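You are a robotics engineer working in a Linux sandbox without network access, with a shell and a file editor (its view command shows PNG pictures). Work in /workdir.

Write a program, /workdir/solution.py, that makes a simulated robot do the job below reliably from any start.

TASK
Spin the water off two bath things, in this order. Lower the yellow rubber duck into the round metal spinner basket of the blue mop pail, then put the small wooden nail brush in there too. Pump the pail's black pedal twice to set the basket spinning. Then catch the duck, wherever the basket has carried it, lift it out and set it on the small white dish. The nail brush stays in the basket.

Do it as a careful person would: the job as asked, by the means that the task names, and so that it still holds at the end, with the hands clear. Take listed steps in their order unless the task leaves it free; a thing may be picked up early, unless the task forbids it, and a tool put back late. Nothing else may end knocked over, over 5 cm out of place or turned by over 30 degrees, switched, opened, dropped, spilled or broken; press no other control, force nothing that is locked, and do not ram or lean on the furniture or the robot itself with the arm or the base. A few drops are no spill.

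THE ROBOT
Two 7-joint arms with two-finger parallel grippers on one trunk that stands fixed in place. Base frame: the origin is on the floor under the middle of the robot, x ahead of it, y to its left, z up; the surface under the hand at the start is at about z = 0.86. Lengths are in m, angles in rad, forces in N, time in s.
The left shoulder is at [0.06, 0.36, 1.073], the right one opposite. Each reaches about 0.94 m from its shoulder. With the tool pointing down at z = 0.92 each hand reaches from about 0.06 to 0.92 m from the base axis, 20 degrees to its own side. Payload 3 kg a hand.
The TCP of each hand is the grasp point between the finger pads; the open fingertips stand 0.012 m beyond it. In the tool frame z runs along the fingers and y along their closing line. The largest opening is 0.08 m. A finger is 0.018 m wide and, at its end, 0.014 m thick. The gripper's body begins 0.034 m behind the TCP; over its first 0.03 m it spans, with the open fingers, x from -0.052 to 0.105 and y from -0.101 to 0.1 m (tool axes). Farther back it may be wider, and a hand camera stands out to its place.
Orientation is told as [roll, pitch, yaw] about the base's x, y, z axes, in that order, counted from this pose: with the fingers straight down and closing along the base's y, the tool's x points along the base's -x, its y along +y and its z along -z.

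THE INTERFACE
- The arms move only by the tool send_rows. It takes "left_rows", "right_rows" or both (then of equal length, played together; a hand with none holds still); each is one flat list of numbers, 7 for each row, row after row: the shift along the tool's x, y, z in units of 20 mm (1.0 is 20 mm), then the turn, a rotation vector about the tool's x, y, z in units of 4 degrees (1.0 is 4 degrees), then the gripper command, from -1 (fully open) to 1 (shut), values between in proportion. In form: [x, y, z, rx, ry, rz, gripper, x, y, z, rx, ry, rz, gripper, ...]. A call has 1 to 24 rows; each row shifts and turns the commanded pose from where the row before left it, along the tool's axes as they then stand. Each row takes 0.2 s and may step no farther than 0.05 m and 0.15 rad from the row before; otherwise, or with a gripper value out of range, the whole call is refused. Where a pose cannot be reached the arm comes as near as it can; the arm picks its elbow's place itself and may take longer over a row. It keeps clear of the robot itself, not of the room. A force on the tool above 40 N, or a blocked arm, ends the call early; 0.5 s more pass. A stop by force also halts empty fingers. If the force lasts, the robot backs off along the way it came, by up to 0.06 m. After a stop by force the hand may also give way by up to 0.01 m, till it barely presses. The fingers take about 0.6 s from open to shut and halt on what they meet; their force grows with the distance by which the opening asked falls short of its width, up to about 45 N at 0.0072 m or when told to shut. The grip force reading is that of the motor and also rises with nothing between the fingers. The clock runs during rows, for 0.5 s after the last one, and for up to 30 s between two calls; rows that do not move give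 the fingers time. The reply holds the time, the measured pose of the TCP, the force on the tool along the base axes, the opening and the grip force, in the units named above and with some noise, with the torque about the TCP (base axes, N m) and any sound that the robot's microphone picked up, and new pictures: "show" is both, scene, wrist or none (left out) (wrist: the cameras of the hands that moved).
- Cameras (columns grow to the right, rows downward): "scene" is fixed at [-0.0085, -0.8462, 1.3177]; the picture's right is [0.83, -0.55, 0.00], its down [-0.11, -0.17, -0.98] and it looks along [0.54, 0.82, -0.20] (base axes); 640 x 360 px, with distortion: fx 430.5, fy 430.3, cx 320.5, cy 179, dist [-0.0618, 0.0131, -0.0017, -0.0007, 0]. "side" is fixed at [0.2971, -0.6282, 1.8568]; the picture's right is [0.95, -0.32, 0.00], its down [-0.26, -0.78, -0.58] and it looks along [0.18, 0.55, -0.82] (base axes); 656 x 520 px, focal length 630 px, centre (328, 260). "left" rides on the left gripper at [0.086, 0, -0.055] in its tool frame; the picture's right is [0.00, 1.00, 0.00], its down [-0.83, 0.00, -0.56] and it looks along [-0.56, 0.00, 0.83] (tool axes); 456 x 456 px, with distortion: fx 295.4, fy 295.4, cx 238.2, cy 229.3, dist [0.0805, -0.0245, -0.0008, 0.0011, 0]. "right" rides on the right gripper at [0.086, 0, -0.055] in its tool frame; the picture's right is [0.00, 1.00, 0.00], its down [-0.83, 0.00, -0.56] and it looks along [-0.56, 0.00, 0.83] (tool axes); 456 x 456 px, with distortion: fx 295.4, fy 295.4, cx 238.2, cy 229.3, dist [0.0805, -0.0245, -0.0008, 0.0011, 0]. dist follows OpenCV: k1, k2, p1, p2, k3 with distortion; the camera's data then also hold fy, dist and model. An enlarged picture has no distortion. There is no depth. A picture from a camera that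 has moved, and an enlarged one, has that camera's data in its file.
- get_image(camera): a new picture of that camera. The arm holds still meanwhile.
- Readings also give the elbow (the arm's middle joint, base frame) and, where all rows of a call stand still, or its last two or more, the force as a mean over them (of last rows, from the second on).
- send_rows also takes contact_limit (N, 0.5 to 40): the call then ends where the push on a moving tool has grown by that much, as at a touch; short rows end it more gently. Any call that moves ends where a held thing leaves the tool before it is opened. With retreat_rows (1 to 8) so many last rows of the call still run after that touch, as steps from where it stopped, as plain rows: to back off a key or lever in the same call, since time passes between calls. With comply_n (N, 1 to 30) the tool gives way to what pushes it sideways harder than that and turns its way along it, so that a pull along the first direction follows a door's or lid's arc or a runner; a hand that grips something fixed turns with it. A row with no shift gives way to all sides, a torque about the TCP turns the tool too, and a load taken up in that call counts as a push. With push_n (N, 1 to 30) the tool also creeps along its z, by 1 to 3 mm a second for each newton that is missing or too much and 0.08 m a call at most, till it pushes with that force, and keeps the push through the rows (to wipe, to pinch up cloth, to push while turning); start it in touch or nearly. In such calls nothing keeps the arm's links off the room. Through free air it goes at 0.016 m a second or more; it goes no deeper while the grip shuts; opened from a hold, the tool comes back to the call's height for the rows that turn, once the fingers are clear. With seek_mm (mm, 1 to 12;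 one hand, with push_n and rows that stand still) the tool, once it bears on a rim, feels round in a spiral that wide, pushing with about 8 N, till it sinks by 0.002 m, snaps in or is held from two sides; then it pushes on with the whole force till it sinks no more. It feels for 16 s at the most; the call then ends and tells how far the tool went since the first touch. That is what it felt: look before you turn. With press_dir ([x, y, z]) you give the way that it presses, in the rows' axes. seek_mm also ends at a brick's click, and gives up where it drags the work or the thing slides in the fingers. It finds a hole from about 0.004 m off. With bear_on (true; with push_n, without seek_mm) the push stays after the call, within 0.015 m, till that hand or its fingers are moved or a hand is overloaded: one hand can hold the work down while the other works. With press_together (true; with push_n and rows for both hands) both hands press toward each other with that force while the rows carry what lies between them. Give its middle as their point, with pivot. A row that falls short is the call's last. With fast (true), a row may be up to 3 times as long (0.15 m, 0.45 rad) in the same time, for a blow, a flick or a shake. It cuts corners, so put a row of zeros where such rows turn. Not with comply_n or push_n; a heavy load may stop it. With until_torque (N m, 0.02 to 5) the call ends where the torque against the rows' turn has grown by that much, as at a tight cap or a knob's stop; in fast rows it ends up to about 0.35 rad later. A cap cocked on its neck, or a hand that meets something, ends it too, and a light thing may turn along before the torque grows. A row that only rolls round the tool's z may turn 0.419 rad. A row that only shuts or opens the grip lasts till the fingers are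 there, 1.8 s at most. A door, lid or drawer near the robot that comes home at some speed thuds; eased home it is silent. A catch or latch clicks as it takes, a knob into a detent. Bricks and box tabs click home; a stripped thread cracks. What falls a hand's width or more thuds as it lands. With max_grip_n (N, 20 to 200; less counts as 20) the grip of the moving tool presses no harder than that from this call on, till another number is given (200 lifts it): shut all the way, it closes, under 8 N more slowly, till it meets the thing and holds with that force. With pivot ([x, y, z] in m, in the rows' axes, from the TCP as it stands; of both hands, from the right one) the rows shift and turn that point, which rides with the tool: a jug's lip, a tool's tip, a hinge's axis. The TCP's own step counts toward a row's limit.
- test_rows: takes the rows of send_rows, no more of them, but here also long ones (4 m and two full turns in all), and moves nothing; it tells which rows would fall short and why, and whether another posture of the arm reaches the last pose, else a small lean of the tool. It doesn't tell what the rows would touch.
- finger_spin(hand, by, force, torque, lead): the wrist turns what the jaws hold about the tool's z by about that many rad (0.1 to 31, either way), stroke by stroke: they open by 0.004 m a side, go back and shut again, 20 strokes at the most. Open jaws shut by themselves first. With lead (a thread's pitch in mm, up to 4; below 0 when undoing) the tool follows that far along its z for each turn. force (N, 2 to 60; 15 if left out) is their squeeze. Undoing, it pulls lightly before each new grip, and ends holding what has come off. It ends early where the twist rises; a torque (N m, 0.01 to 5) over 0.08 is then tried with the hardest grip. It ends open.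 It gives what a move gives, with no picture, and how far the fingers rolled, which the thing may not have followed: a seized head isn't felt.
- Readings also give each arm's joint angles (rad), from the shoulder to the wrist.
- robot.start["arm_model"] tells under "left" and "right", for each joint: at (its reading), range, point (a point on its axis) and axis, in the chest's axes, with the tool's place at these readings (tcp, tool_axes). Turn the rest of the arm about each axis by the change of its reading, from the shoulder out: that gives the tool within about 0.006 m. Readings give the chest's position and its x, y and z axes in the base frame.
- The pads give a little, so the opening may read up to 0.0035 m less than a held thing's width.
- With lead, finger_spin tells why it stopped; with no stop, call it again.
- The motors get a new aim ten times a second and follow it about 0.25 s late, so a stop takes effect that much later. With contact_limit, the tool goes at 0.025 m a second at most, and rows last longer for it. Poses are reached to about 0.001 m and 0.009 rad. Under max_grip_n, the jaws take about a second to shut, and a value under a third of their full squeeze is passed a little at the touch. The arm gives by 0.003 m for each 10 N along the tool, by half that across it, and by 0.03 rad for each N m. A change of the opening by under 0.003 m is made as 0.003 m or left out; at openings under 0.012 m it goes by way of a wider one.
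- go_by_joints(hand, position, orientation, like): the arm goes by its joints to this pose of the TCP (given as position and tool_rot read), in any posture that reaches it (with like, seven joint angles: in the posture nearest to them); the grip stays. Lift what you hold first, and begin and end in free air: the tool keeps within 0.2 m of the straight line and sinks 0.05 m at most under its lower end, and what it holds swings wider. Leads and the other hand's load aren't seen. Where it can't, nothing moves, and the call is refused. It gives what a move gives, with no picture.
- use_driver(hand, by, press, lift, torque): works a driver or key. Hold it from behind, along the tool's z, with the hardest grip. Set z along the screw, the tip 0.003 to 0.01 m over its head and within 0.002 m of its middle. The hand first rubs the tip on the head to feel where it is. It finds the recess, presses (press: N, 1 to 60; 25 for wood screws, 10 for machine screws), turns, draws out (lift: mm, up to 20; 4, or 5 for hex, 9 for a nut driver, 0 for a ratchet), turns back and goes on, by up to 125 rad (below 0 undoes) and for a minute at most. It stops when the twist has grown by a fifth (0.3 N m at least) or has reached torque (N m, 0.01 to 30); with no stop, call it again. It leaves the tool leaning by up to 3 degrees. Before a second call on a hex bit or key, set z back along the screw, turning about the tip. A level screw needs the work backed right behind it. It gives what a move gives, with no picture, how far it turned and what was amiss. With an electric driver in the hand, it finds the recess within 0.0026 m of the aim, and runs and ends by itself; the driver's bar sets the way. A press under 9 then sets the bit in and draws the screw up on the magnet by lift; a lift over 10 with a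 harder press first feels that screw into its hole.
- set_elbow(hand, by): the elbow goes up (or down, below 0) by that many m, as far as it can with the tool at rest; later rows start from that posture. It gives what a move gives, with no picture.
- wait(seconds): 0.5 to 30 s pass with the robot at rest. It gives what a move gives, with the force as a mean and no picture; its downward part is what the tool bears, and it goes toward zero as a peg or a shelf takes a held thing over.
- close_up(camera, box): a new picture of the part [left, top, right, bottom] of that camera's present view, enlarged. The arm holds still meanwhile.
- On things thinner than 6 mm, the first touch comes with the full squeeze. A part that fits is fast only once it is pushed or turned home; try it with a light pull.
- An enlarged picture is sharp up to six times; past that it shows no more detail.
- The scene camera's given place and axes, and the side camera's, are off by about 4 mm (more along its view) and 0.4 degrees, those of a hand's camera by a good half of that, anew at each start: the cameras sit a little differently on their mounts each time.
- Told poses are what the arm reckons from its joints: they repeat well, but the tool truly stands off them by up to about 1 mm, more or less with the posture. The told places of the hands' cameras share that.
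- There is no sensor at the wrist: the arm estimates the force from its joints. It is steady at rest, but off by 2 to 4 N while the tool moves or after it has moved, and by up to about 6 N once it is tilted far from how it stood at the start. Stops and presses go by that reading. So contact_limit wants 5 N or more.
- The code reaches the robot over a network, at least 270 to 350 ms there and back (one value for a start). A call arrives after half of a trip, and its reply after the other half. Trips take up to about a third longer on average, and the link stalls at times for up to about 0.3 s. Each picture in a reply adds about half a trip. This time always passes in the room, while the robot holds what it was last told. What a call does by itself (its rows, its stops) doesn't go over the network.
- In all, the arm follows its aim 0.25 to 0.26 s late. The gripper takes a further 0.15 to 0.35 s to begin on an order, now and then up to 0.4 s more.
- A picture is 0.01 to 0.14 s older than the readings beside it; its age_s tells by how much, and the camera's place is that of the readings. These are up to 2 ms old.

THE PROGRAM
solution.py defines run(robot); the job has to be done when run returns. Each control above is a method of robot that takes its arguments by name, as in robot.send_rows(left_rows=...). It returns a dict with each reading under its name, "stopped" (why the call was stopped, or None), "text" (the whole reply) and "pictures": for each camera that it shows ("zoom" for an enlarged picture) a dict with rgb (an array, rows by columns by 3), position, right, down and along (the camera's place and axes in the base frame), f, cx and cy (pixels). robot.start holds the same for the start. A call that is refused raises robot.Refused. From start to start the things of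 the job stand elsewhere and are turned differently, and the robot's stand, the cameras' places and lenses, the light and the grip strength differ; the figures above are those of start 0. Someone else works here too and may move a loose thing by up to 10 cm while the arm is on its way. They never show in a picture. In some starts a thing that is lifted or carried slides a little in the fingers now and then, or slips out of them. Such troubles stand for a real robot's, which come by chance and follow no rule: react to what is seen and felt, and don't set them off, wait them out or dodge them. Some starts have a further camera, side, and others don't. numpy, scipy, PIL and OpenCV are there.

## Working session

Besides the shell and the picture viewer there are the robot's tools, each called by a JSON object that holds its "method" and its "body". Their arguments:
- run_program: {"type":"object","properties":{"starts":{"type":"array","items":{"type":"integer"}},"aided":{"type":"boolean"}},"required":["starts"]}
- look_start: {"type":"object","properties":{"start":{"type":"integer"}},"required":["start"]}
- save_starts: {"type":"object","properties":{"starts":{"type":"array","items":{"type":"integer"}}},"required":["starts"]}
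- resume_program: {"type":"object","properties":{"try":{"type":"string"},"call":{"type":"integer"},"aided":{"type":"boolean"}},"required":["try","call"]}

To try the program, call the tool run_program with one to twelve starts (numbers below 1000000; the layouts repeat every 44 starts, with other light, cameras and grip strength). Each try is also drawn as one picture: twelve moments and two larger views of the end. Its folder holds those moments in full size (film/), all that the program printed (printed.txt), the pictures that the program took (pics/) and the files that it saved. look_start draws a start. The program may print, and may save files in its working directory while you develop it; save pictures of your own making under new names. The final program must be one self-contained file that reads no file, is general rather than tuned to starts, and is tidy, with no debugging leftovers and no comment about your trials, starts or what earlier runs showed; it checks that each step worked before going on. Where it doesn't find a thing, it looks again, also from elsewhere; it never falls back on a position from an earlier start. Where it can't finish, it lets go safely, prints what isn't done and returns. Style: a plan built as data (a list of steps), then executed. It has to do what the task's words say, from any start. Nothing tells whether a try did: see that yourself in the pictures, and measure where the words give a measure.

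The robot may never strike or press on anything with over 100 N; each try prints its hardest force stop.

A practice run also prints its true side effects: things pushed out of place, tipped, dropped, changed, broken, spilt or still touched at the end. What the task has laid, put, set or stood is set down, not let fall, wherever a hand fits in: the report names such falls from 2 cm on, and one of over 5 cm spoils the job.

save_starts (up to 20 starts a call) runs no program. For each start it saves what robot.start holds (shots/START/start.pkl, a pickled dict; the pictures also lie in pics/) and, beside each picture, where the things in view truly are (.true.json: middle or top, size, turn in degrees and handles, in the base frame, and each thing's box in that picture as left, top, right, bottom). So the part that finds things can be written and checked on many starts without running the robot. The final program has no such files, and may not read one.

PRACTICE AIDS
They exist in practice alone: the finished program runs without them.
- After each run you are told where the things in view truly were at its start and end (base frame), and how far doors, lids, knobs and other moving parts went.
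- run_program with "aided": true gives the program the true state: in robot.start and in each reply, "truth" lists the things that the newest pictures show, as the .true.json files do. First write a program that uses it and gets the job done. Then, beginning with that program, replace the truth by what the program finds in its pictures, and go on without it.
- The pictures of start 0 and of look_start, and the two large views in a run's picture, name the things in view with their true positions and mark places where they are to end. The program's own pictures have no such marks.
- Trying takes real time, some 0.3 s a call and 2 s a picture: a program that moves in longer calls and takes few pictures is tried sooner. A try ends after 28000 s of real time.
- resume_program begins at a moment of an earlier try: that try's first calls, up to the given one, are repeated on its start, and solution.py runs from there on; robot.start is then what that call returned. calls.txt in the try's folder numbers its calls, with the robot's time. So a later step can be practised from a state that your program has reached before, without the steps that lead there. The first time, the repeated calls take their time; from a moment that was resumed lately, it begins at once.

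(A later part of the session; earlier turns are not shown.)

```bash
cd /workdir && cat src/g_job.py dbg.py
```

```text
# --------------------------------------------------------------------------------- job

class Job:
    """The robot at work: its checks and actions."""

    GRIP_FORCE = {"duck": 20, "brush": 25}
    HOVER = 0.07

    def __init__(self, robot):
        self.arms = [Arm(robot, side) for side in ("left", "right")]
        self.scene = Scene()
        self.planner = Planner(self.scene, self.arms)
        self.arm = None             # the arm at work; the other one is parked
        self.load = None            # the name of what it holds
        self.held = None            # the pose of that in the tool's frame
        self.aside = False          # whether that is on its way to the counter
        self.strokes = 0
        self.before_spin = None     # where the things lay in the pail
        self.outlooks = []          # target and tool pose of each look
        self.fresh = []             # target and view of each look since things last changed
        self.start_views = [arm.view(overview=True) for arm in self.arms]
        for view in self.start_views:
            self.scene.counter.carve(view)
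        self.start_views += [Camera().view(picture, overview=True)
                             for name, picture in robot.start["pictures"].items() if name in ("scene", "side")]

    # Moving.

    def use(self, arm):
        for other in self.arms:
            if other is not arm:
                other.park()
        self.arm = arm

    def follow_load(self):
        """Keeps the scene up to date with what the hand holds, and notices when that is lost."""
        if self.load:
            self.scene.poses[self.load] = self.arm.pose @ self.held
            if not self.arm.holding:
                raise Setback(f"the {self.load} slipped out of the fingers")

    def column(self, pose, top, bottom):
        """Poses along the way of approach to a pose, from one height above it to another."""
        heights = np.linspace(top, bottom, int(abs(top - bottom) / 0.025) + 2)[1:]
        return self.arm.eased(self.planner.above(pose, heights))

    def lower(self, pose, height, force=8, slack=0.006, **options):
        """Feels its way down to a height above the pose; a touch before that is a setback, but for some slack."""
        self.fresh = []
        start = origin(self.arm.pose)[2] - origin(pose)[2]
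        self.arm.follow(self.column(pose, max(start, height), height), rest=1, contact_limit=force, **options)
        self.follow_load()
        if origin(self.arm.pose)[2] - origin(pose)[2] > height + slack:
            self.planner.mishaps.append(pose)
            raise Setback("the hand met something on its way down")

    def rise(self):
        height = TRAVEL_HEIGHT - origin(self.arm.pose)[2]
        if height > 0.015:
            self.arm.move(self.column(self.arm.pose, 0, height), speed=0.13)
            self.follow_load()

    def recover(self):
        """After a setback: lets go unless a thing is safely held, and takes the hand up."""
        self.fresh = []
        if self.arm is None:
            return
        if self.load and not self.arm.holding:
            self.scene.poses[self.load] = self.arm.pose @ self.held
            self.load = None
        if not self.load and 0.01 < self.arm.width and self.arm.opening == 0:
            self.arm.set_fingers(0.07)
        self.rise()

    # Looking.

    def look(self, target, arm=None):
        """Takes a view of the target from a new direction, if a hand gets near it."""
        arms = [arm] if arm else [self.arm] if self.load else sorted(self.arms, key=lambda each: each is not self.arm)
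        choice = self.planner.outlook(target, arms, [pose for aim, pose in self.outlooks[-3:] if apart(aim, target) < 0.1])
        if choice.cost == np.inf:
            return
        self.use(choice.arm)
        self.outlooks.append((target, choice.tool))
        self.arm.opening = 0.0 if self.load else WIDE_OPEN
        self.arm.follow(self.arm.route(choice.tool), rest=2, show="wrist")
        self.follow_load()
        view = self.arm.view(overview=target[2] < BASKET_FLOOR)
        if target[2] < BASKET_FLOOR:
            self.scene.counter.carve(view)
        self.fresh.append((target, view))

    def sights(self, target, count):
        """At least so many fresh views of the target, or none."""
        for _ in range(count + 1):
            views = [view for aim, view in self.fresh if length(aim - target) < 0.09][-3:]
            if len(views) >= count:
                return views
            self.look(target)
        return []

    def aim(self, name, point):
        """What to look at for a thing that may be at the point: all of the basket, if it is in there."""
        if name == "pail" or (name in GRIPS and self.scene.in_pail(point)):
            return (point if name == "pail" else self.scene.spot("pail")) * FLAT + UP * BASKET_FLOOR
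        return point * FLAT + UP * (COUNTER + 0.02)

    def places_for(self, name):
        """Where to look for a thing, the likeliest place first."""
        centre = self.scene.spot("pail") if self.known("pail") else 0.4 * AHEAD
        if self.known(name):
            near = self.scene.spot(name)
        else:
            guess = self.scene.search(name, self.start_views, centre, 0.9)
            near = SHAPES[name].centre(guess.pose) if guess.likely else centre
        places = sorted(self.scene.counter.lookouts(centre), key=lambda place: apart(place, near))
        return [near, near] + ([centre] if name in GRIPS else []) + places

    def stays(self, name, views):
        """Whether the views show a thing where it was last seen."""
        fit = self.scene.track(name, views)
        return fit.likely and apart(origin(fit.pose), origin(self.scene.poses[name])) < 0.01

    def find(self, name):
        """Looks for a thing until views from two sides agree on it; gives those views."""
        for place in self.places_for(name):
            views = self.sights(self.aim(name, place), 1)
            if name in GRIPS and self.scene.in_pail(place):
                views = self.find("pail")
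            guess = self.scene.search(name, views, place, 0.25) if views else Fit()
            if guess.likely:
                spot = SHAPES[name].centre(guess.pose)
                views = self.sights(self.aim(name, spot), 2)
                fit = self.scene.match(SHAPES[name], views, spot)
                if fit.sure:
                    self.scene.note(name, fit.pose)
                    return views
            self.fresh = []
        raise Failure(f"the {name} was not found")

    def get_ready(self, arm):
        """Takes an arm into use; its camera has to have compared a few views of the counter."""
        self.use(arm)
        places = self.scene.counter.lookouts(self.scene.spot("pail"))
        target = min(places[~self.scene.in_pail(places)], key=lambda place: abs(apart(place, arm.shoulder) - 0.55))
        for _ in range(3):
            if len(arm.camera.matches) < 3:
                self.look(target, arm)

    # Carrying things.

    def approach(self, name, pose, heights):
        """Goes down toward a pose, keeping it on the thing by a look at each height; gives that pose."""
        self.arm.travel(self.planner.overhead(pose))
        for height in heights:
            self.lower(pose, height, show="wrist")
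            fit = self.scene.track(name, [self.arm.view()])
            change = fit.pose @ np.linalg.inv(self.scene.poses[name]) @ pose
            if not fit.likely or apart(origin(change), origin(pose)) > 0.012:
                raise Setback(f"the {name} is no longer where it was")
            self.scene.poses[name], pose = fit.pose, moved_to(pose, origin(change))
        return pose

    def see_load(self, view):
        fit = self.scene.track_in_hand(self.load, self.arm.pose, view)
        if fit.likely:
            self.held = np.linalg.inv(self.arm.pose) @ fit.pose
            self.follow_load()

    def pick(self, name, grip):
        self.get_ready(grip.arm)
        self.arm.opening = grip.opening
        pose = self.approach(name, grip.tool, [self.HOVER, 0.0])
        if apart(origin(pose), origin(self.arm.pose)) > 0.003:
            self.arm.move([pose], speed=0.02)
        self.arm.set_fingers(0.0, max_grip_n=self.GRIP_FORCE[name])
        if not self.arm.holding or self.arm.width > 0.056:
            raise Setback(f"the fingers didn't close well on the {name}")
        self.load, self.held = name, np.linalg.inv(grip.tool) @ grip.thing
        self.arm.move(self.column(pose, 0, 0.025), speed=0.025, rest=1, show="wrist")
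        self.follow_load()
        self.see_load(self.arm.view())
        self.rise()

    def choose_setting(self, place):
        opening = min(self.arm.width + 0.016, WIDE_OPEN)
        for aside in (self.aside, True):
            setting = self.planner.setting(self.arm, self.load, self.held, opening, place, aside)
            if setting.arm:
                self.aside = aside
                return setting
        raise Setback(f"no safe way to set the {self.load} down was found")

    def check_place(self, place, view):
        if not self.aside and not self.stays(place, [view]):
            self.recover()
            self.find(place)
            raise Setback(f"the {place} was not where it was expected")

    def set_down(self, place):
        setting = self.choose_setting(place)
        self.arm.travel(self.planner.overhead(setting.tool), show="wrist")
        self.follow_load()
        view = self.arm.view()
        self.see_load(view)
        self.check_place(place, view)
        setting = self.choose_setting(place)
        self.arm.travel(self.planner.overhead(setting.tool))
        self.lower(setting.tool, 0.02, show="wrist")
        if place == "dish":
            self.check_place(place, self.arm.view())
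        self.lower(setting.tool, -0.001, force=5, slack=0.012)
        self.arm.set_fingers(setting.opening)
        self.load = None
        self.arm.move(self.column(self.arm.pose, 0, 0.04), speed=0.05)
        self.rise()

    def carry(self, name, place):
        if not self.load:
            grip, self.aside = self.planner.next_move(name, place)
            self.pick(name, grip)
        self.set_down(place)

    def lies(self, name, place):
        """Whether the thing is seen to lie in the pail's basket, or on the dish."""
        if self.load:
            return False
        views = self.find(name)
        if place == "pail":
            return self.scene.in_pail(self.scene.spot(name))
        if apart(self.scene.spot(name), self.scene.spot(place)) < 0.1 and not self.stays(place, views):
            self.find(place)
        return apart(self.scene.spot(name), self.scene.spot(place)) < 0.022

    # Pumping.

    def find_pedal(self):
        """Looks round the pail for its pedal, then at the pedal itself."""
        views = self.find("pail")
        for side in np.cross(UP, self.scene.counter.inward) * [[-1], [1]]:
            guess = self.scene.search_pedal(views + self.start_views)
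            target = PEDAL.centre(guess.pose) if guess.likely else self.scene.spot("pail") + 0.22 * side + 0.1 * UP
            views = self.sights(target, 2)
            fit = self.scene.search_pedal(views)
            if fit.sure:
                self.find("pail")
                self.scene.note("pedal", fit.pose)
                return
        raise Setback("the pedal was not found")

    def contents(self):
        """Points of the duck and the brush, as they are now seen to lie in the pail."""
        for name in GRIPS:
            self.find(name)
        points = [placed(self.scene.poses["duck"], DUCK.body[:, :3]), self.scene.spot("brush")]
        return np.vstack(points) - self.scene.spot("pail")

    def pump(self, count):
        if self.strokes >= count:
            raise Failure("the pedal was pumped, but the basket didn't turn")
        if self.before_spin is None:
            self.before_spin = self.contents()
        self.find_pedal()
        press = self.planner.pedal_press()
        self.get_ready(press.arm)
        self.arm.opening = 0.0
        self.lower(self.approach("pedal", press.tool, [self.HOVER]), 0.01)

        def arc(*shares):
            return [pedal_tools(self.scene.poses["pedal"], press.tool, share * PEDAL_TRAVEL) for share in shares]

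        while self.strokes < count:
            self.arm.follow(arc(0.0, 0.3, 0.6, 0.85, 1.06), speed=0.2)
            if origin(self.arm.pose)[2] > origin(arc(0.9)[0])[2] and not self.arm.reply["stopped"]:
                self.arm.follow(arc(1.0))
            pressed = origin(self.arm.pose)[2] < origin(arc(0.8)[0])[2]
            self.strokes += pressed
            self.arm.move(arc(0.6, 0.3, 0.0, -0.25), speed=0.2)
            if not pressed:
                raise Setback("the pedal didn't go all the way down")
        self.rise()

    def await_rest(self):
        """Watches the basket until two pictures in a row show the duck in the same place."""
        self.look(self.aim("pail", self.scene.spot("pail")))
        before = 0
        for _ in range(30):
            self.arm.move([], rest=5, show="wrist")
            now = cv2.blur(np.nan_to_num(self.arm.view().maps["yellow"]), (7, 7))
            if abs(now - before).sum() < 0.12 * now.sum():
                self.fresh = []
                return
            before = now
        raise Failure("the basket didn't come to rest")

    def spun(self, count):
        """Whether all strokes are made and the basket has carried its load round and come to rest."""
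        if self.strokes < count:
            return False
        self.await_rest()
        return apart(self.contents(), self.before_spin).max() > 0.004

    # Beginning and end.

    def known(self, *names):
        return all(name in self.scene.poses for name in names)

    def survey(self, *names):
        self.find_pedal()
        for name in names:
            if not self.known(name):
                self.find(name)

    def hands_clear(self):
        return self.arm is None

    def withdraw(self):
        self.use(None)

    def give_up(self):
        """Sets down what is held, on the counter if it can, and takes the hands away."""
        self.recover()
        if self.load:
            self.aside = True
            self.set_down("pail")
        self.withdraw()


@dataclass
class Step:
    """A part of the job: the action is repeated until the check holds."""
    what: str
    check: Callable
    action: Callable
    arguments: tuple = ()


PLAN = [
    Step("find the things", Job.known, Job.survey, ("pail", "pedal", "dish", "brush")),
    Step("lower the duck into the basket", Job.lies, Job.carry, ("duck", "pail")),
    Step("put the brush into the basket", Job.lies, Job.carry, ("brush", "pail")),
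    Step("pump the pedal twice and let the basket spin", Job.spun, Job.pump, (2,)),
    Step("set the duck on the dish", Job.lies, Job.carry, ("duck", "dish")),
    Step("leave the brush in the basket", Job.lies, Job.carry, ("brush", "pail")),
    Step("take the hands away", Job.hands_clear, Job.withdraw),
]
ATTEMPTS = 12


def perform(job, step):
    troubled = False
    for _ in range(ATTEMPTS):
        try:
            if troubled:
                job.recover()
            troubled = False
            if step.check(job, *step.arguments):
                return
            step.action(job, *step.arguments)
        except Setback as setback:
            print(f"{step.what}: {setback}; trying again")
            troubled = True
    raise Failure("too many attempts went wrong")


def run(robot):
    job = Job(robot)
    for index, step in enumerate(PLAN):
        try:
            perform(job, step)
            print(f"done: {step.what}")
        except (Failure, robot.Refused) as failure:
            print(f"stopped: {failure}")
            for left in PLAN[index:-1]:
                print(f"not done: {left.what}")
            try:
                job.give_up()
            except (Setback, Failure, robot.Refused) as trouble:
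                print(f"not done: {PLAN[-1].what} ({trouble})")
            return


# ======== debug tail
import time as _time, functools as _ft
_T={'t':0.0,'truth':{},'calls':0}
_NAMES={'duck':('rubber duck','yaw'),'brush':('nail brush','yaw'),'dish':('tablet dish','yaw'),'pail':('mop spinner basket','top'),'pedal':('mop pail pedal','pivot'),'spin':('mop spinner basket','now')}
def _p(*a): print('%6.1f #%d'%(_T['t'],_T['calls']),*a)
def _take(rep):
    if 't' in rep:_T['t']=rep['t']
    tr=rep.get('truth')
    if tr:
        tr=tr['things'] if isinstance(tr,dict) else tr
        for k,(n,f) in _NAMES.items():
            for x in tr:
                if x['name']==n and f in x:_T['truth'][k]=x
def _err(shape,pose):
    if pose is None:return 'none'
    name=[k for k,v in SHAPES.items() if v is shape][0]
    o=origin(pose);yaw=np.degrees(bearing(axis(pose,0)))
    s='%s (%.3f %.3f %.3f) yaw %.0f up %.2f'%(name,*o,yaw,pose[2,2])
    x=_T['truth'].get(name)
    if x:
        if name=='pedal':s+=' ERR yaw %.1f'%np.degrees(wrap(np.radians(yaw)-bearing(np.array(x['axis']))+np.pi/2))
        else:
            c=np.array(x['top' if name=='pail' else 'centre'])
            me=placed(pose,np.array([[0,0,0.0375 if name=='duck' else 0]]))[0]
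            s+=' ERR %.1f %.1f'%tuple((me-c)[:2]*1e3)
            if name in GRIPS:
                m=360 if name=='duck' else 180
                s+=' %.1f yaw %.0f tilt %s'%((me-c)[2]*1e3,(yaw-x['yaw']+m/2)%m-m/2,x['tilt'])
    return s
def _wrap(cls,name,after):
    f=getattr(cls,name)
    @_ft.wraps(f)
    def g(self,*a,**k):
        t0=_time.process_time();r=f(self,*a,**k);after(self,a,k,r,_time.process_time()-t0);return r
    setattr(cls,name,g)
def _desc(c):
    if c is None or c.arm is None:return 'None'
    a=c.arm
    return '%s c%.1f (%.3f %.3f %.3f) head %.0f lean %.2f span %.2f tw %.1f op %.3f'%(a.side,c.cost,*origin(c.tool),np.degrees(bearing(-axis(c.tool,0))),np.arccos(min(1,-c.tool[2,2])),a.span(c.tool),a.twist(c.tool),c.opening)
_wrap(Scene,'search',lambda s,a,k,r,dt:_p(' search %.2f'%r.score,_err(SHAPES[a[0]],r.pose),'%d views %.1fs'%(len(a[1]),dt)))
_wrap(Scene,'track',lambda s,a,k,r,dt:_p(' track %.2f'%r.score,_err(SHAPES[a[0]],r.pose)))
_wrap(Scene,'track_in_hand',lambda s,a,k,r,dt:_p(' in hand %.2f'%r.score,_err(SHAPES[a[0]],r.pose),'held',origin(np.linalg.inv(a[1])@r.pose).round(4)))
_wrap(Scene,'search_pedal',lambda s,a,k,r,dt:_p(' pedal %.2f'%r.score,_err(PEDAL,r.pose)))
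_wrap(Scene,'note',lambda s,a,k,r,dt:_p('NOTE',_err(SHAPES[a[0]],a[1]),'score %.2f'%s.contrast(SHAPES[a[0]],a[1],[v for _,v in _T['job'].fresh[-2:]])[0],'edge %.0f %.3f'%(np.degrees(bearing(s.counter.inward)),s.counter.depth(s.spot('pail')))))
_wrap(Planner,'outlook',lambda s,a,k,r,dt:_p(' look',a[0].round(2),_desc(r)))
_wrap(Planner,'next_move',lambda s,a,k,r,dt:_p('MOVE',a,_desc(r[0]),'aside',r[1],'held',origin(r[0].held).round(3),'%.1fs'%dt))
_wrap(Planner,'pedal_press',lambda s,a,k,r,dt:_p('PRESS',_desc(r)))
_wrap(Job,'choose_setting',lambda s,a,k,r,dt:_p(' setting',_desc(r),'aside',s.aside,'thing',(origin(r.thing)-s.scene.spot(a[0])).round(3)))
_wrap(Job,'lower',lambda s,a,k,r,dt:_p(' lower to %.3f left %.4f'%(a[1],origin(s.arm.pose)[2]-origin(a[0])[2]-a[1])))
_wrap(Planner,'transfer',lambda s,a,k,r,dt:_p('  transfer',a,k.get('aside',''),'%.1f'%r[0],_desc(r[1]),'>',_desc(r[2])))
_wrap(Camera,'calibrate',lambda s,a,k,r,dt:_p('  mount',(origin(s.mount)*1e3).round(1),(Rotation.from_matrix(s.mount[:3,:3]).as_rotvec()*1e3).round(1),len(s.matches),sum(len(m[1]) for m in s.matches),'%.1fs'%dt) if s.matches else 0)
_wrap(Arm,'set_fingers',lambda s,a,k,r,dt:_p(' fingers',a,s.width,s.reply[s.side+'_grip_force']))
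class _Robot:
    def __init__(s,r):s._r=r;s.start=r.start;s.Refused=r.Refused;_take(r.start)
    def __getattr__(s,n):
        f=getattr(s._r,n)
        def g(**k):
            _T['calls']+=1;r=f(**k);_take(r)
            if r.get('stopped'):_p('  STOP',r['stopped'][:110])
            for l in r['text'].split('\n'):
                if l and not l.startswith(('taken','stops so','t:','left_','right_','chest','left joints allow','right joints allow','stopped')):_p('  TEXT',l[:200])
            return r
        return g
_follow=Arm.follow
def _f(self,poses,**k):
    r=_follow(self,poses,**k)
    if len(poses):
        e=np.linalg.inv(poses[-1])@self.pose;a=Rotation.from_matrix(e[:3,:3]).magnitude()
        if length(origin(e))>0.003 or a>0.02:_p('  off',self.side,((origin(self.pose)-origin(poses[-1]))*1e3).round(1),'%.3f'%a,'span %.3f tw %.2f'%(self.span(poses[-1]),self.twist(poses[-1])),self.reply[self.side+'_joint angles'],self.reply[self.side+'_contact_force'])
        w=self.wrist(self.pose)[0];sp=length(w-self.shoulder);ch=unit(w-self.shoulder);el=np.array(self.reply[self.side+'_elbow'])-self.shoulder
        ac=unit(np.cross(ch,UP));sw=np.degrees(np.arctan2(el@ac,el@np.cross(ac,ch)))
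        if abs(sw)>35 or (origin(self.pose)[2]<1.12 and abs(sw)>18):_p('  swivel %.0f'%sw,self.side,self.reply[self.side+'_joint angles'],self.reply[self.side+'_contact_force'])
    return r
Arm.follow=_f
_init=Job.__init__
def _i(self,robot):_T['job']=self;_init(self,robot)
Job.__init__=_i
_run=run
def run(robot):
    _run(_Robot(robot))
    _p('END cpu %.0f'%_time.process_time(),'spin',_T['truth'].get('spin',{}).get('now'))
```

```bash
cd /workdir && ls runs | tail; cat runs/020_start23/printed.txt | cut -c1-230 | tail -130
```

```text
015_start28
016_start0
017_start0
018_start0
019_start3
019_start6
020_start17
020_start23
020_start3
020_start6
 557.1 #134  search 0.28 duck (0.720 -0.073 0.978) yaw 104 up 1.00 ERR 0.0 -0.0 -0.5 yaw -2 tilt 2 2 views 0.7s
 557.1 #134 NOTE duck (0.720 -0.073 0.978) yaw 103 up 1.00 ERR 0.2 0.5 -0.5 yaw -3 tilt 2 score 0.28 edge 0 0.149
 557.1 #134   transfer ('duck', 'dish')  inf None > None
 557.1 #134   transfer ('duck', 'dish') True 18.5 right c15.1 (0.717 -0.057 1.035) head 178 lean 0.15 span 0.69 tw 1.9 op 0.072 > right c3.4 (0.705 0.155 0.920) head -15 lean 0.30 span 0.70 tw -1.8 op 0.054
 557.1 #134   transfer ('duck', 'dish')  0.6 left c0.1 (0.707 0.155 0.920) head -45 lean 0.00 span 0.59 tw 0.3 op 0.072 > left c0.5 (0.709 0.343 0.921) head -45 lean 0.15 span 0.59 tw 0.0 op 0.054
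 557.1 #134 MOVE ('duck', 'dish') right c15.1 (0.717 -0.057 1.035) head 178 lean 0.15 span 0.69 tw 1.9 op 0.072 aside True held [0.012 0.016 0.056] 0.2s
 568.5 #136  lower to 0.070 left 0.0005
 568.5 #136  track 0.29 duck (0.717 -0.074 0.978) yaw 105 up 1.00 ERR -3.4 -0.7 -0.5 yaw -1 tilt 2
 572.0 #137   STOP stopped in row 3 (right hand): the force on the tool changed by as much as was asked; the commanded pose now l
 572.0 #137   off right [ 3.2  1.5 23.2] 0.005 span 0.684 tw 1.89 [0.572, 0.735, -0.272, 1.011, 0.239, 1.553, -2.777] [1.1, 1.5, 0.1]
set the duck on the dish: the hand met something on its way down; trying again
 574.2 #138  look [ 0.78 -0.05  0.98] left c1.8 (0.727 0.001 1.190) head -45 lean 0.21 span 0.70 tw 0.5 op 0.080
 592.0 #142   swivel -44 left [-0.009, 0.777, 0.96, 0.923, -0.602, 1.471, -0.077] [0.3, -0.1, -0.1]
 592.0 #142  search 0.81 pail (0.779 -0.052 0.860) yaw 0 up 1.00 ERR -0.9 -2.3 1 views 0.1s
 592.0 #142  look [ 0.78 -0.05  0.98] right c1.8 (0.747 -0.044 1.190) head 165 lean 0.27 span 0.70 tw 1.7 op 0.080
 609.5 #146 NOTE pail (0.779 -0.052 0.860) yaw 0 up 1.00 ERR -1.4 -1.6 score 0.87 edge 0 0.149
 609.5 #146  search 0.33 duck (0.719 -0.074 0.978) yaw 106 up 1.00 ERR -0.9 -1.3 -0.5 yaw -0 tilt 2 2 views 1.5s
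 609.5 #146 NOTE duck (0.719 -0.074 0.978) yaw 106 up 1.00 ERR -0.9 -0.7 -0.5 yaw -0 tilt 2 score 0.33 edge 0 0.149
 609.5 #146   transfer ('duck', 'dish')  inf None > None
 609.5 #146   transfer ('duck', 'dish') True 21.4 right c18.0 (0.715 -0.058 1.035) head -179 lean 0.15 span 0.69 tw 1.9 op 0.072 > right c3.4 (0.705 0.155 0.920) head -15 lean 0.30 span 0.70 tw -1.8 op 0.054
 609.5 #146   transfer ('duck', 'dish')  0.6 left c0.1 (0.707 0.155 0.920) head -45 lean 0.00 span 0.59 tw 0.3 op 0.072 > left c0.5 (0.709 0.343 0.921) head -45 lean 0.15 span 0.59 tw 0.0 op 0.054
 609.5 #146 MOVE ('duck', 'dish') right c18.0 (0.715 -0.058 1.035) head -179 lean 0.15 span 0.69 tw 1.9 op 0.072 aside True held [0.012 0.016 0.056] 0.2s
 618.7 #148  lower to 0.070 left -0.0005
 618.7 #148  track 0.29 duck (0.716 -0.073 0.978) yaw 104 up 1.00 ERR -3.7 -0.1 -0.5 yaw -2 tilt 2
 622.4 #149   STOP stopped in row 3 (right hand): the force on the tool changed by as much as was asked; the commanded pose now l
 622.4 #149   off right [ 3.   0.1 20. ] 0.014 span 0.685 tw 1.94 [0.469, 0.73, -0.089, 1.005, 0.108, 1.55, -2.78] [1.7, 1.2, -0.5]
set the duck on the dish: the hand met something on its way down; trying again
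 624.6 #150  look [ 0.78 -0.05  0.98] right c0.9 (0.750 -0.068 1.190) head -150 lean 0.27 span 0.68 tw 2.5 op 0.080
 626.8 #151  search 0.85 pail (0.779 -0.052 0.860) yaw -1 up 1.00 ERR -1.2 -1.9 1 views 0.1s
 626.8 #151  look [ 0.78 -0.05  0.98] right c1.4 (0.726 -0.104 1.190) head 45 lean 0.21 span 0.66 tw -0.4 op 0.080
 634.0 #153 NOTE pail (0.779 -0.051 0.860) yaw -3 up 1.00 ERR -1.0 -1.1 score 0.80 edge 0 0.149
 634.0 #153  search 0.29 duck (0.719 -0.072 0.978) yaw 103 up 1.00 ERR -0.1 0.3 -0.5 yaw -2 tilt 2 2 views 0.6s
 634.0 #153 NOTE duck (0.720 -0.071 0.978) yaw 102 up 1.00 ERR 0.5 1.4 -0.5 yaw -3 tilt 2 score 0.29 edge 0 0.149
 634.0 #153   transfer ('duck', 'dish')  inf None > None
 634.0 #153   transfer ('duck', 'dish') True 24.4 right c20.9 (0.717 -0.055 1.035) head 177 lean 0.15 span 0.69 tw 1.9 op 0.072 > right c3.5 (0.739 -0.476 0.917) head -15 lean 0.15 span 0.57 tw -0.9 op 0.054
 634.0 #153   transfer ('duck', 'dish')  inf None > None
 634.0 #153 MOVE ('duck', 'dish') right c20.9 (0.717 -0.055 1.035) head 177 lean 0.15 span 0.69 tw 1.9 op 0.072 aside True held [0.012 0.016 0.056] 0.4s
 645.4 #155  lower to 0.070 left -0.0009
 645.4 #155  track 0.28 duck (0.717 -0.072 0.978) yaw 104 up 1.00 ERR -2.4 -0.2 -0.5 yaw -1 tilt 2
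 648.8 #156   STOP stopped in row 3 (right hand): the force on the tool changed by as much as was asked; the commanded pose now l
 648.8 #156   off right [ 3.6  0.8 23.6] 0.003 span 0.684 tw 1.86 [0.445, 0.726, -0.052, 1.004, 0.103, 1.546, -2.691] [0.6, 0.4, -0.3]
set the duck on the dish: the hand met something on its way down; trying again
 651.1 #157  look [ 0.78 -0.05  0.98] left c1.8 (0.726 0.002 1.190) head -45 lean 0.21 span 0.70 tw 0.5 op 0.080
 668.7 #161   swivel -43 left [-0.009, 0.775, 0.956, 0.922, -0.597, 1.473, -0.073] [0.9, -0.1, 1.3]
 668.7 #161  search 0.81 pail (0.779 -0.052 0.860) yaw 1 up 1.00 ERR -0.0 -1.4 1 views 0.1s
 668.7 #161  look [ 0.78 -0.05  0.98] right c1.8 (0.747 -0.044 1.190) head 165 lean 0.27 span 0.70 tw 1.7 op 0.080
 676.1 #163   off left [2.8 1.4 1.8] 0.005 span 0.471 tw 0.79 [-1.332, -0.661, 0.377, 2.173, 0.223, 1.593, -0.243] [0.8, 0.3, 0.4]
 686.0 #165   off right [-0.6  1.2  2.8] 0.003 span 0.695 tw 1.67 [0.463, 0.59, 0.028, 0.976, -0.204, 1.375, -2.379] [1.2, -0.9, -0.2]
 686.0 #165 NOTE pail (0.779 -0.052 0.860) yaw -1 up 1.00 ERR -0.5 -0.6 score 0.87 edge 0 0.149
 686.0 #165  search 0.31 duck (0.717 -0.073 0.978) yaw 102 up 1.00 ERR -1.6 -1.8 -0.5 yaw -2 tilt 2 2 views 1.4s
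 686.0 #165 NOTE duck (0.719 -0.072 0.978) yaw 105 up 1.00 ERR -0.2 -0.6 -0.5 yaw 1 tilt 2 score 0.32 edge 0 0.149
 686.0 #165   transfer ('duck', 'dish')  inf None > None
 686.0 #165   transfer ('duck', 'dish') True 27.2 right c23.8 (0.715 -0.056 1.035) head 180 lean 0.15 span 0.69 tw 1.9 op 0.072 > right c3.4 (0.705 0.155 0.920) head -15 lean 0.30 span 0.70 tw -1.8 op 0.054
 686.0 #165   transfer ('duck', 'dish')  0.6 left c0.1 (0.707 0.155 0.920) head -45 lean 0.00 span 0.59 tw 0.3 op 0.072 > left c0.5 (0.709 0.343 0.921) head -45 lean 0.15 span 0.59 tw 0.0 op 0.054
 686.0 #165 MOVE ('duck', 'dish') right c23.8 (0.715 -0.056 1.035) head 180 lean 0.15 span 0.69 tw 1.9 op 0.072 aside True held [0.012 0.016 0.056] 0.2s
 695.2 #167  lower to 0.070 left -0.0002
 695.2 #167  track 0.26 duck (0.717 -0.071 0.978) yaw 104 up 1.00 ERR -2.4 -0.1 -0.5 yaw 0 tilt 2
 698.9 #168   STOP stopped in row 3 (right hand): the force on the tool changed by as much as was asked; the commanded pose now l
 698.9 #168   off right [ 3.   0.6 18.5] 0.003 span 0.686 tw 1.92 [0.33, 0.731, 0.15, 1.016, -0.035, 1.534, -2.688] [1.2, 1.7, -0.6]
set the duck on the dish: the hand met something on its way down; trying again
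 701.1 #169  look [ 0.78 -0.05  0.98] right c0.9 (0.750 -0.068 1.190) head -150 lean 0.27 span 0.68 tw 2.5 op 0.080
 703.4 #170  search 0.84 pail (0.779 -0.052 0.860) yaw -1 up 1.00 ERR -0.3 -1.1 1 views 0.1s
 703.4 #170  look [ 0.78 -0.05  0.98] right c1.4 (0.726 -0.105 1.190) head 45 lean 0.21 span 0.66 tw -0.4 op 0.080
 710.6 #172 NOTE pail (0.779 -0.051 0.860) yaw -1 up 1.00 ERR -0.1 -0.3 score 0.80 edge 0 0.149
 710.6 #172  search 0.28 duck (0.719 -0.070 0.978) yaw 100 up 1.00 ERR -0.2 0.5 -0.5 yaw -3 tilt 2 2 views 0.6s
 710.6 #172 NOTE duck (0.719 -0.069 0.978) yaw 100 up 1.00 ERR -0.2 0.9 -0.5 yaw -3 tilt 2 score 0.29 edge 0 0.149
 710.6 #172   transfer ('duck', 'dish')  inf None > None
 710.6 #172   transfer ('duck', 'dish') True 30.2 right c26.8 (0.717 -0.053 1.035) head 175 lean 0.15 span 0.69 tw 1.8 op 0.072 > right c3.5 (0.705 0.155 0.920) head -15 lean 0.30 span 0.70 tw -1.8 op 0.054
 710.6 #172   transfer ('duck', 'dish')  0.6 left c0.1 (0.707 0.155 0.920) head -45 lean 0.00 span 0.59 tw 0.3 op 0.072 > left c0.5 (0.709 0.343 0.921) head -45 lean 0.15 span 0.59 tw 0.0 op 0.054
 710.6 #172 MOVE ('duck', 'dish') right c26.8 (0.717 -0.053 1.035) head 175 lean 0.15 span 0.69 tw 1.8 op 0.072 aside True held [0.012 0.016 0.056] 0.3s
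 722.0 #174  lower to 0.070 left 0.0007
 722.0 #174  track 0.27 duck (0.716 -0.070 0.978) yaw 103 up 1.00 ERR -3.0 -0.1 -0.5 yaw -0 tilt 2
 725.5 #175   STOP stopped in row 3 (right hand): the force on the tool changed by as much as was asked; the commanded pose now l
 725.5 #175   off right [ 3.2  0.3 23.7] 0.008 span 0.684 tw 1.83 [0.325, 0.724, 0.155, 1.014, -0.026, 1.532, -2.604] [1.3, 1.7, -1.2]
set the duck on the dish: the hand met something on its way down; trying again
 727.8 #176  look [ 0.78 -0.05  0.98] left c1.8 (0.726 0.001 1.190) head -45 lean 0.21 span 0.70 tw 0.5 op 0.080
 738.3 #178   off right [-2.4  1.8 -3.6] 0.010 span 0.471 tw -0.79 [-0.614, -0.627, -0.124, 2.21, -0.063, 1.553, 0.072] [0.2, 0.8, -1.4]
 745.4 #180   swivel -43 left [-0.003, 0.775, 0.951, 0.918, -0.599, 1.477, -0.079] [0.6, -0.5, 0.7]
 745.4 #180  search 0.81 pail (0.779 -0.053 0.860) yaw 0 up 1.00 ERR -0.2 -1.5 1 views 0.1s
 745.4 #180  look [ 0.78 -0.05  0.98] right c1.8 (0.747 -0.044 1.190) head 165 lean 0.27 span 0.70 tw 1.7 op 0.080
 762.7 #184 NOTE pail (0.778 -0.052 0.860) yaw -0 up 1.00 ERR -0.5 -0.6 score 0.86 edge 0 0.148
 762.7 #184  search 0.30 duck (0.719 -0.071 0.978) yaw 104 up 1.00 ERR -0.4 -0.8 -0.5 yaw 1 tilt 2 2 views 1.5s
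 762.7 #184 NOTE duck (0.718 -0.071 0.978) yaw 103 up 1.00 ERR -1.2 -1.1 -0.5 yaw -0 tilt 2 score 0.30 edge 0 0.148
 762.7 #184   transfer ('duck', 'dish')  inf None > None
 762.7 #184   transfer ('duck', 'dish') True 33.4 right c30.0 (0.715 -0.055 1.035) head 178 lean 0.15 span 0.69 tw 1.9 op 0.072 > right c3.4 (0.705 0.155 0.920) head -15 lean 0.30 span 0.70 tw -1.8 op 0.054
 762.7 #184   transfer ('duck', 'dish')  0.6 left c0.1 (0.707 0.155 0.920) head -45 lean 0.00 span 0.59 tw 0.3 op 0.072 > left c0.5 (0.709 0.343 0.921) head -45 lean 0.15 span 0.59 tw 0.0 op 0.054
 762.7 #184 MOVE ('duck', 'dish') right c30.0 (0.715 -0.055 1.035) head 178 lean 0.15 span 0.69 tw 1.9 op 0.072 aside True held [0.012 0.016 0.056] 0.2s
 771.8 #186  lower to 0.070 left -0.0002
 771.8 #186  track 0.29 duck (0.716 -0.070 0.978) yaw 103 up 1.00 ERR -2.9 -0.0 -0.5 yaw 0 tilt 2
 775.4 #187   STOP stopped in row 3 (right hand): the force on the tool changed by as much as was asked; the commanded pose now l
 775.4 #187   off right [ 4.   0.5 18.6] 0.005 span 0.685 tw 1.88 [0.244, 0.749, 0.3, 1.007, -0.131, 1.539, -2.611] [1.8, 2.3, -1.3]
set the duck on the dish: the hand met something on its way down; trying again
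 777.6 #188  look [ 0.78 -0.05  0.98] right c0.9 (0.750 -0.068 1.190) head -150 lean 0.27 span 0.68 tw 2.5 op 0.080
 779.8 #189  search 0.83 pail (0.778 -0.052 0.860) yaw -1 up 1.00 ERR -0.6 -1.1 1 views 0.1s
 779.8 #189  look [ 0.78 -0.05  0.98] right c1.4 (0.726 -0.105 1.190) head 45 lean 0.21 span 0.66 tw -0.4 op 0.080
 787.0 #191 NOTE pail (0.779 -0.051 0.860) yaw -0 up 1.00 ERR -0.1 -0.2 score 0.80 edge 0 0.149
 787.0 #191  search 0.28 duck (0.718 -0.068 0.978) yaw 100 up 1.00 ERR 0.5 0.6 -0.5 yaw -2 tilt 2 2 views 0.7s
 787.0 #191 NOTE duck (0.718 -0.069 0.978) yaw 101 up 1.00 ERR -0.2 -0.2 -0.5 yaw -1 tilt 2 score 0.28 edge 0 0.149
 787.0 #191   transfer ('duck', 'dish')  inf None > None
 787.0 #191   transfer ('duck', 'dish') True 36.3 right c32.9 (0.715 -0.053 1.035) head 176 lean 0.15 span 0.69 tw 1.8 op 0.072 > right c3.5 (0.739 -0.476 0.917) head -15 lean 0.15 span 0.57 tw -0.9 op 0.054
 787.0 #191   transfer ('duck', 'dish')  inf None > None
 787.0 #191 MOVE ('duck', 'dish') right c32.9 (0.715 -0.053 1.035) head 176 lean 0.15 span 0.69 tw 1.8 op 0.072 aside True held [0.012 0.016 0.056] 0.4s
 798.7 #193  lower to 0.070 left 0.0000
 798.7 #193  track 0.29 duck (0.716 -0.069 0.978) yaw 103 up 1.00 ERR -2.1 -0.1 -0.5 yaw 1 tilt 2
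 802.1 #194   STOP stopped in row 3 (right hand): the force on the tool changed by as much as was asked; the commanded pose now l
 802.1 #194   off right [ 2.9  0.7 21.2] 0.002 span 0.685 tw 1.84 [0.215, 0.756, 0.358, 1.002, -0.162, 1.548, -2.557] [1.1, 1.2, -0.6]
set the duck on the dish: the hand met something on its way down; trying again
 804.5 #195  look [ 0.78 -0.05  0.98] left c1.8 (0.726 0.001 1.190) head -45 lean 0.21 span 0.70 tw 0.5 op 0.080
 822.3 #199   swivel -43 left [-0.01, 0.773, 0.956, 0.929, -0.593, 1.473, -0.075] [0.0, 0.1, 0.8]
 822.3 #199  search 0.80 pail (0.779 -0.052 0.860) yaw 2 up 1.00 ERR -0.2 -1.3 1 views 0.1s
 822.3 #199  look [ 0.78 -0.05  0.98] right c1.8 (0.747 -0.044 1.190) head 165 lean 0.27 span 0.70 tw 1.7 op 0.080
 839.8 #203   off right [-2.4  1.9 -0. ] 0.005 span 0.695 tw 1.67 [0.244, 0.609, 0.403, 0.988, -0.433, 1.403, -2.292] [0.4, 1.7, -1.3]
 839.8 #203 NOTE pail (0.779 -0.052 0.860) yaw -1 up 1.00 ERR -0.5 -0.5 score 0.86 edge 0 0.149
 839.8 #203  search 0.33 duck (0.717 -0.070 0.978) yaw 101 up 1.00 ERR -1.0 -1.2 -0.5 yaw -1 tilt 2 2 views 1.5s
 839.8 #203 NOTE duck (0.717 -0.070 0.978) yaw 102 up 1.00 ERR -0.5 -1.0 -0.5 yaw 0 tilt 2 score 0.33 edge 0 0.149
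 839.8 #203   transfer ('duck', 'dish')  inf None > None
 839.8 #203   transfer ('duck', 'dish') True 39.3 right c35.9 (0.715 -0.054 1.035) head 177 lean 0.15 span 0.69 tw 1.9 op 0.072 > right c3.5 (0.739 -0.476 0.917) head -15 lean 0.15 span 0.57 tw -0.9 op 0.054
 839.8 #203   transfer ('duck', 'dish')  inf None > None
 839.8 #203 MOVE ('duck', 'dish') right c35.9 (0.715 -0.054 1.035) head 177 lean 0.15 span 0.69 tw 1.9 op 0.072 aside True held [0.012 0.016 0.056] 0.4s
 849.0 #205   swivel 22 right [0.166, 0.775, 0.48, 0.88, -0.25, 1.618, -2.56] [0.4, 0.7, 0.0]
 849.0 #205  lower to 0.070 left -0.0004
 849.0 #205  track 0.28 duck (0.715 -0.069 0.978) yaw 101 up 1.00 ERR -2.9 -0.2 -0.5 yaw -1 tilt 2
 852.6 #206   STOP stopped in row 3 (right hand): the force on the tool changed by as much as was asked; the commanded pose now l
 852.6 #206   off right [ 2.6  0.9 20.1] 0.007 span 0.685 tw 1.87 [0.15, 0.775, 0.478, 1.002, -0.25, 1.559, -2.552] [1.3, 1.5, -1.0]
 852.6 #206   swivel 22 right [0.15, 0.775, 0.478, 1.002, -0.25, 1.559, -2.552] [1.3, 1.5, -1.0]
set the duck on the dish: the hand met something on its way down; trying again
stopped: too many attempts went wrong
not done: set the duck on the dish
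not done: leave the brush in the basket
 865.6 #209 END cpu 69 spin 3755.6
```

```bash
cd /workdir && cat t16.py t20.py rv.py lib.py t21.py
```

```text
import sys,time,os,lib
from sol import *
class R:pass
def tpose(name,t):
    k={'pail':'basket'}.get(name,name);x=t[k]
    if name=='pail':return shift(np.array(x['top'])*FLAT+UP*COUNTER)
    if name=='pedal':return shift(np.array(t['basket']['top'])*FLAT+UP*COUNTER)@turn(UP,bearing(np.array(x['axis']))-np.pi/2)
    p=shift(np.array(x['centre'])*FLAT+UP*(COUNTER+SHAPES[name].rests[0][1]))@turn(UP,np.radians(x['yaw']))
    return p
def desc(c):
    a=c.arm;lean=np.arccos(min(1,-c.tool[2,2]))
    return f"{a.side[0]} c{c.cost:4.1f} lean{lean:4.2f} sp{a.span(c.tool):.2f} tw{a.twist(c.tool):4.1f}"
def setup(s):
    d,t=lib.load(s)
    r=R();r.start=d;job=Job(r);sc=job.scene
    for n in SHAPES:sc.note(n,tpose(n,t))
    c=sc.counter;c.inward=np.array(t['pedal']['axis'],float);c.edge=sc.spot('pail')@c.inward-0.14
    c.revise=lambda:None;dd=c.depth(c.cells);c.levels[:]=np.where((dd>0)&(dd<0.31),0,9);c.field=None
    return job,t
def carry(job,name,place):
    sc,pl=job.scene,job.planner;out=''
    for i in range(4):
        t0=time.time()
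        try:g,aside=pl.next_move(name,place)
        except Setback as e:return out+f' FAIL {e}'
        held=np.linalg.inv(g.tool)@g.thing
        st=pl.setting(g.arm,name,held,0.054,place,aside)
        skew=np.degrees(wrap(2*(bearing(axis(g.tool,0))-bearing(axis(sc.poses[name],0))))/2)
        out+=f' [{"aside " if aside else ""}{desc(g)} sk{skew:3.0f} > {desc(st)} {time.time()-t0:.1f}s]'
        th=st.thing;fl=sc.floor_under(SHAPES[name],origin(th))
        sc.note(name,shift(origin(th)*FLAT+UP*(fl+SHAPES[name].rests[0][1]))@turn(UP,bearing(axis(th,0))))
        if not aside:
            if place=='pail':
                v=sc.spot('pail')-origin(th);lv,pc=hanging(SHAPES[name],held,BASKET_FLOOR)
                out+=f" r{apart(origin(th),sc.spot('pail')):.3f} f{np.degrees(wrap(bearing(axis(th,0))-bearing(v))):.0f} fall{origin(th)[2]-origin(sc.poses[name])[2]:.3f}"
            return out
    return out+' LOOP'
if __name__=='__main__':
  for s in [int(x) for x in sys.argv[1:]]:
    job,t=setup(s);sc=job.scene
    print(s,'duck ',carry(job,'duck','pail'))
    print(s,'brush',carry(job,'brush','pail'))
    if os.environ.get('SHORT'):continue
    try:print(s,'pedal',desc(job.planner.pedal_press()))
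    except Setback as e:print(s,'pedal FAIL',e)
    c=shift(sc.spot('pail'));rot=c@turn(UP,s*1.7)@np.linalg.inv(c)
    for n in GRIPS:sc.poses[n]=rot@sc.poses[n]
    print(s,'out  ',carry(job,'duck','dish'),flush=True)
from t16 import *
for s in [int(x) for x in sys.argv[1:]] or range(44):
    job,t=setup(s);sc=job.scene;c=shift(sc.spot('pail')*FLAT+UP*BASKET_FLOOR)
    out=f'{s:2d} {sc.spot("pail")[:2].round(2)}'
    for r,face in((0.056,0),(0.054,45),(0.05,90),(0.045,180)):
        out+=' |'
        for b in around(12):
            sc.poses['duck']=c@turn(UP,b)@shift(AHEAD*r)@turn(UP,np.pi+np.radians(face))
            sc.poses['brush']=c@turn(UP,b+2.0)@shift(np.array([0.06,0,0.017]))@turn(UP,np.pi/2)
            g=list(job.planner.grips('duck'))
            m=min([x.cost for x in g],default=np.inf)
            out+='X' if m==np.inf else str(min(int(m),9))
    print(out,flush=True)
"""offline views of a run"""
import glob,re,sys,lib
from sol import *
def cams(run):
    out={}
    for side in('left','right'):
        c=Camera();c.view(lib.loadpic(f'{run}/pics/000_{side}.png'),0.08,True);out[side]=c
    return out
def views(run,nums,opening=0.06,cs=None,overview=False):
    cs=cs or cams(run);out=[]
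    for n in nums:
        f=glob.glob(f'{run}/pics/{n:03d}_*.png')[0];side='left' if 'left' in f else 'right';p=lib.loadpic(f)
        v=cs[side].view(p,opening,overview);v.rgb=p['rgb'];v.name=f'{n}{side[0]}';out.append(v)
    return out
def draw(v,sc,shape,pose,im,col=(255,0,255)):
    for _,c,pts,n in sc.outlines(shape,pose,[v]):
        for q in v.pixels(placed(np.linalg.inv(v.told@v.camera.mount),pts)):cv2.circle(im,(int(q[0]),int(q[1])),1,col,-1)
def sheet(ims,n,out='view/a.png',h=340):
    ims=[cv2.resize(i if i.ndim==3 else np.dstack([i]*3),(h,h),interpolation=cv2.INTER_AREA) for i in ims]
    while len(ims)%n:ims.append(ims[0]*0)
    cv2.imwrite(out,np.vstack([np.hstack(ims[i:i+n]) for i in range(0,len(ims),n)]))
def m8(v,k):return (np.nan_to_num(v.maps[k],nan=0.2)*255).clip(0,255).astype(np.uint8)
def bgr(v):
    im=v.rgb[:,:,::-1].copy();cv2.putText(im,v.name,(5,25),0,0.9,(0,0,255),2);return im
if __name__=='__main__':
    vs=views(sys.argv[1],[int(x) for x in sys.argv[3:]]);ims=[]
    ks=sys.argv[2].split(',')
    for v in vs:ims+=[bgr(v)]+[m8(v,k) for k in ks if k]
    sheet(ims,4 if len(ks)!=2 else 6,h=340 if len(ks)!=2 else 260)
import pickle,json,cv2,numpy as np
def load(s):
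    d=pickle.load(open(f'shots/{s}/start.pkl','rb'))
    t=json.load(open(f'shots/{s}/pics/000_left.true.json'))['things']
    return d,truth(t)
def truth(t):
    def g(n,k):
        l=[x for x in t if x['name']==n and k in x]
        return l[0] if l else None
    return dict(duck=g('rubber duck','yaw'),brush=g('nail brush','yaw'),dish=g('tablet dish','yaw'),basket=g('mop spinner basket','top'),pedal=g('mop pail pedal','pivot'),spin=g('mop spinner basket','now'))
def loadpic(path):
    c=json.load(open(path[:-4]+'.json'))
    c={k:(np.array(v) if isinstance(v,list) else v) for k,v in c.items()}
    c['rgb']=cv2.imread(path)[:,:,::-1].copy()
    return c
def proj(c,P):
    P=np.asarray(P,float)-c['position']
    z=P@c['along'];x=P@c['right']/z;y=P@c['down']/z
    k1,k2,p1,p2,k3=c.get('dist',np.zeros(5)) if c.get('dist') is not None else np.zeros(5)
    r2=x*x+y*y;g=1+r2*(k1+r2*(k2+r2*k3))
    xd=x*g+2*p1*x*y+p2*(r2+2*x*x);yd=y*g+p1*(r2+2*y*y)+2*p2*x*y
    return np.stack([c['cx']+c['f']*xd,c['cy']+c.get('fy',c['f'])*yd],-1)
def rays(c,uv):
    uv=np.asarray(uv,float)
    xd=(uv[...,0]-c['cx'])/c['f'];yd=(uv[...,1]-c['cy'])/c.get('fy',c['f'])
    k1,k2,p1,p2,k3=c.get('dist',np.zeros(5)) if c.get('dist') is not None else np.zeros(5)
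    x,y=xd,yd
    for _ in range(8):
        r2=x*x+y*y;g=1+r2*(k1+r2*(k2+r2*k3))
        x=(xd-2*p1*x*y-p2*(r2+2*x*x))/g;y=(yd-p1*(r2+2*y*y)-2*p2*x*y)/g
    d=x[...,None]*c['right']+y[...,None]*c['down']+c['along']
    return d/np.linalg.norm(d,axis=-1,keepdims=True)
def circle(c,r,z,n=90):
    a=np.linspace(0,2*np.pi,n,endpoint=False)
    return np.stack([c[0]+r*np.cos(a),c[1]+r*np.sin(a),np.full(n,z)],1)
def crop(c,P,half,k,marks=()):
    u=proj(c,P);x0=int(u[0]-half);y0=int(u[1]-half)
    M=np.array([[k,0,-k*x0+(k-1)/2],[0,k,-k*y0+(k-1)/2]],float)
    im=cv2.warpAffine(c['rgb'][:,:,::-1],M,(int(2*half*k),int(2*half*k)),flags=cv2.INTER_CUBIC)
    for pts,col in marks:
        for q in np.atleast_2d(proj(c,pts)):
            q=M[:,:2]@q+M[:,2]
            cv2.circle(im,(int(round(q[0])),int(round(q[1]))),1,col,-1)
    return im
"""replay overview looks of a run: calibration, look, counter edge"""
import rv,lib,glob,sys
from sol import *
run=sys.argv[1];nums=[int(x) for x in sys.argv[2:]]
cs={s:Camera() for s in('left','right')};c=Counter();ims=[]
files=[f'{run}/pics/000_left.png',f'{run}/pics/000_right.png']+[glob.glob(f'{run}/pics/{n:03d}_*.png')[0] for n in nums]
for f in files:
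    side='left' if 'left' in f else 'right';p=lib.loadpic(f);cam=cs[side];n0=len(cam.matches)
    v=cam.view(p,0.08,True);v.rgb=p['rgb'];v.name=f.split('/')[-1][:5];c.carve(v)
    print(v.name,'look',cam.looks[-1].round(2),'matches',[len(m[1]) for m in cam.matches[n0:]],'mount',(origin(cam.mount)*1e3).round(1),(Rotation.from_matrix(cam.mount[:3,:3]).as_rotvec()*1e3).round(1),'edge %.0f %.2f'%(np.degrees(bearing(c.inward)),c.edge))
    ims+=[rv.bgr(v),rv.m8(v,'bare')]
ims.append((c.levels*28).astype(np.uint8)[::-1,::-1])
rv.sheet(ims,8,h=195)
```

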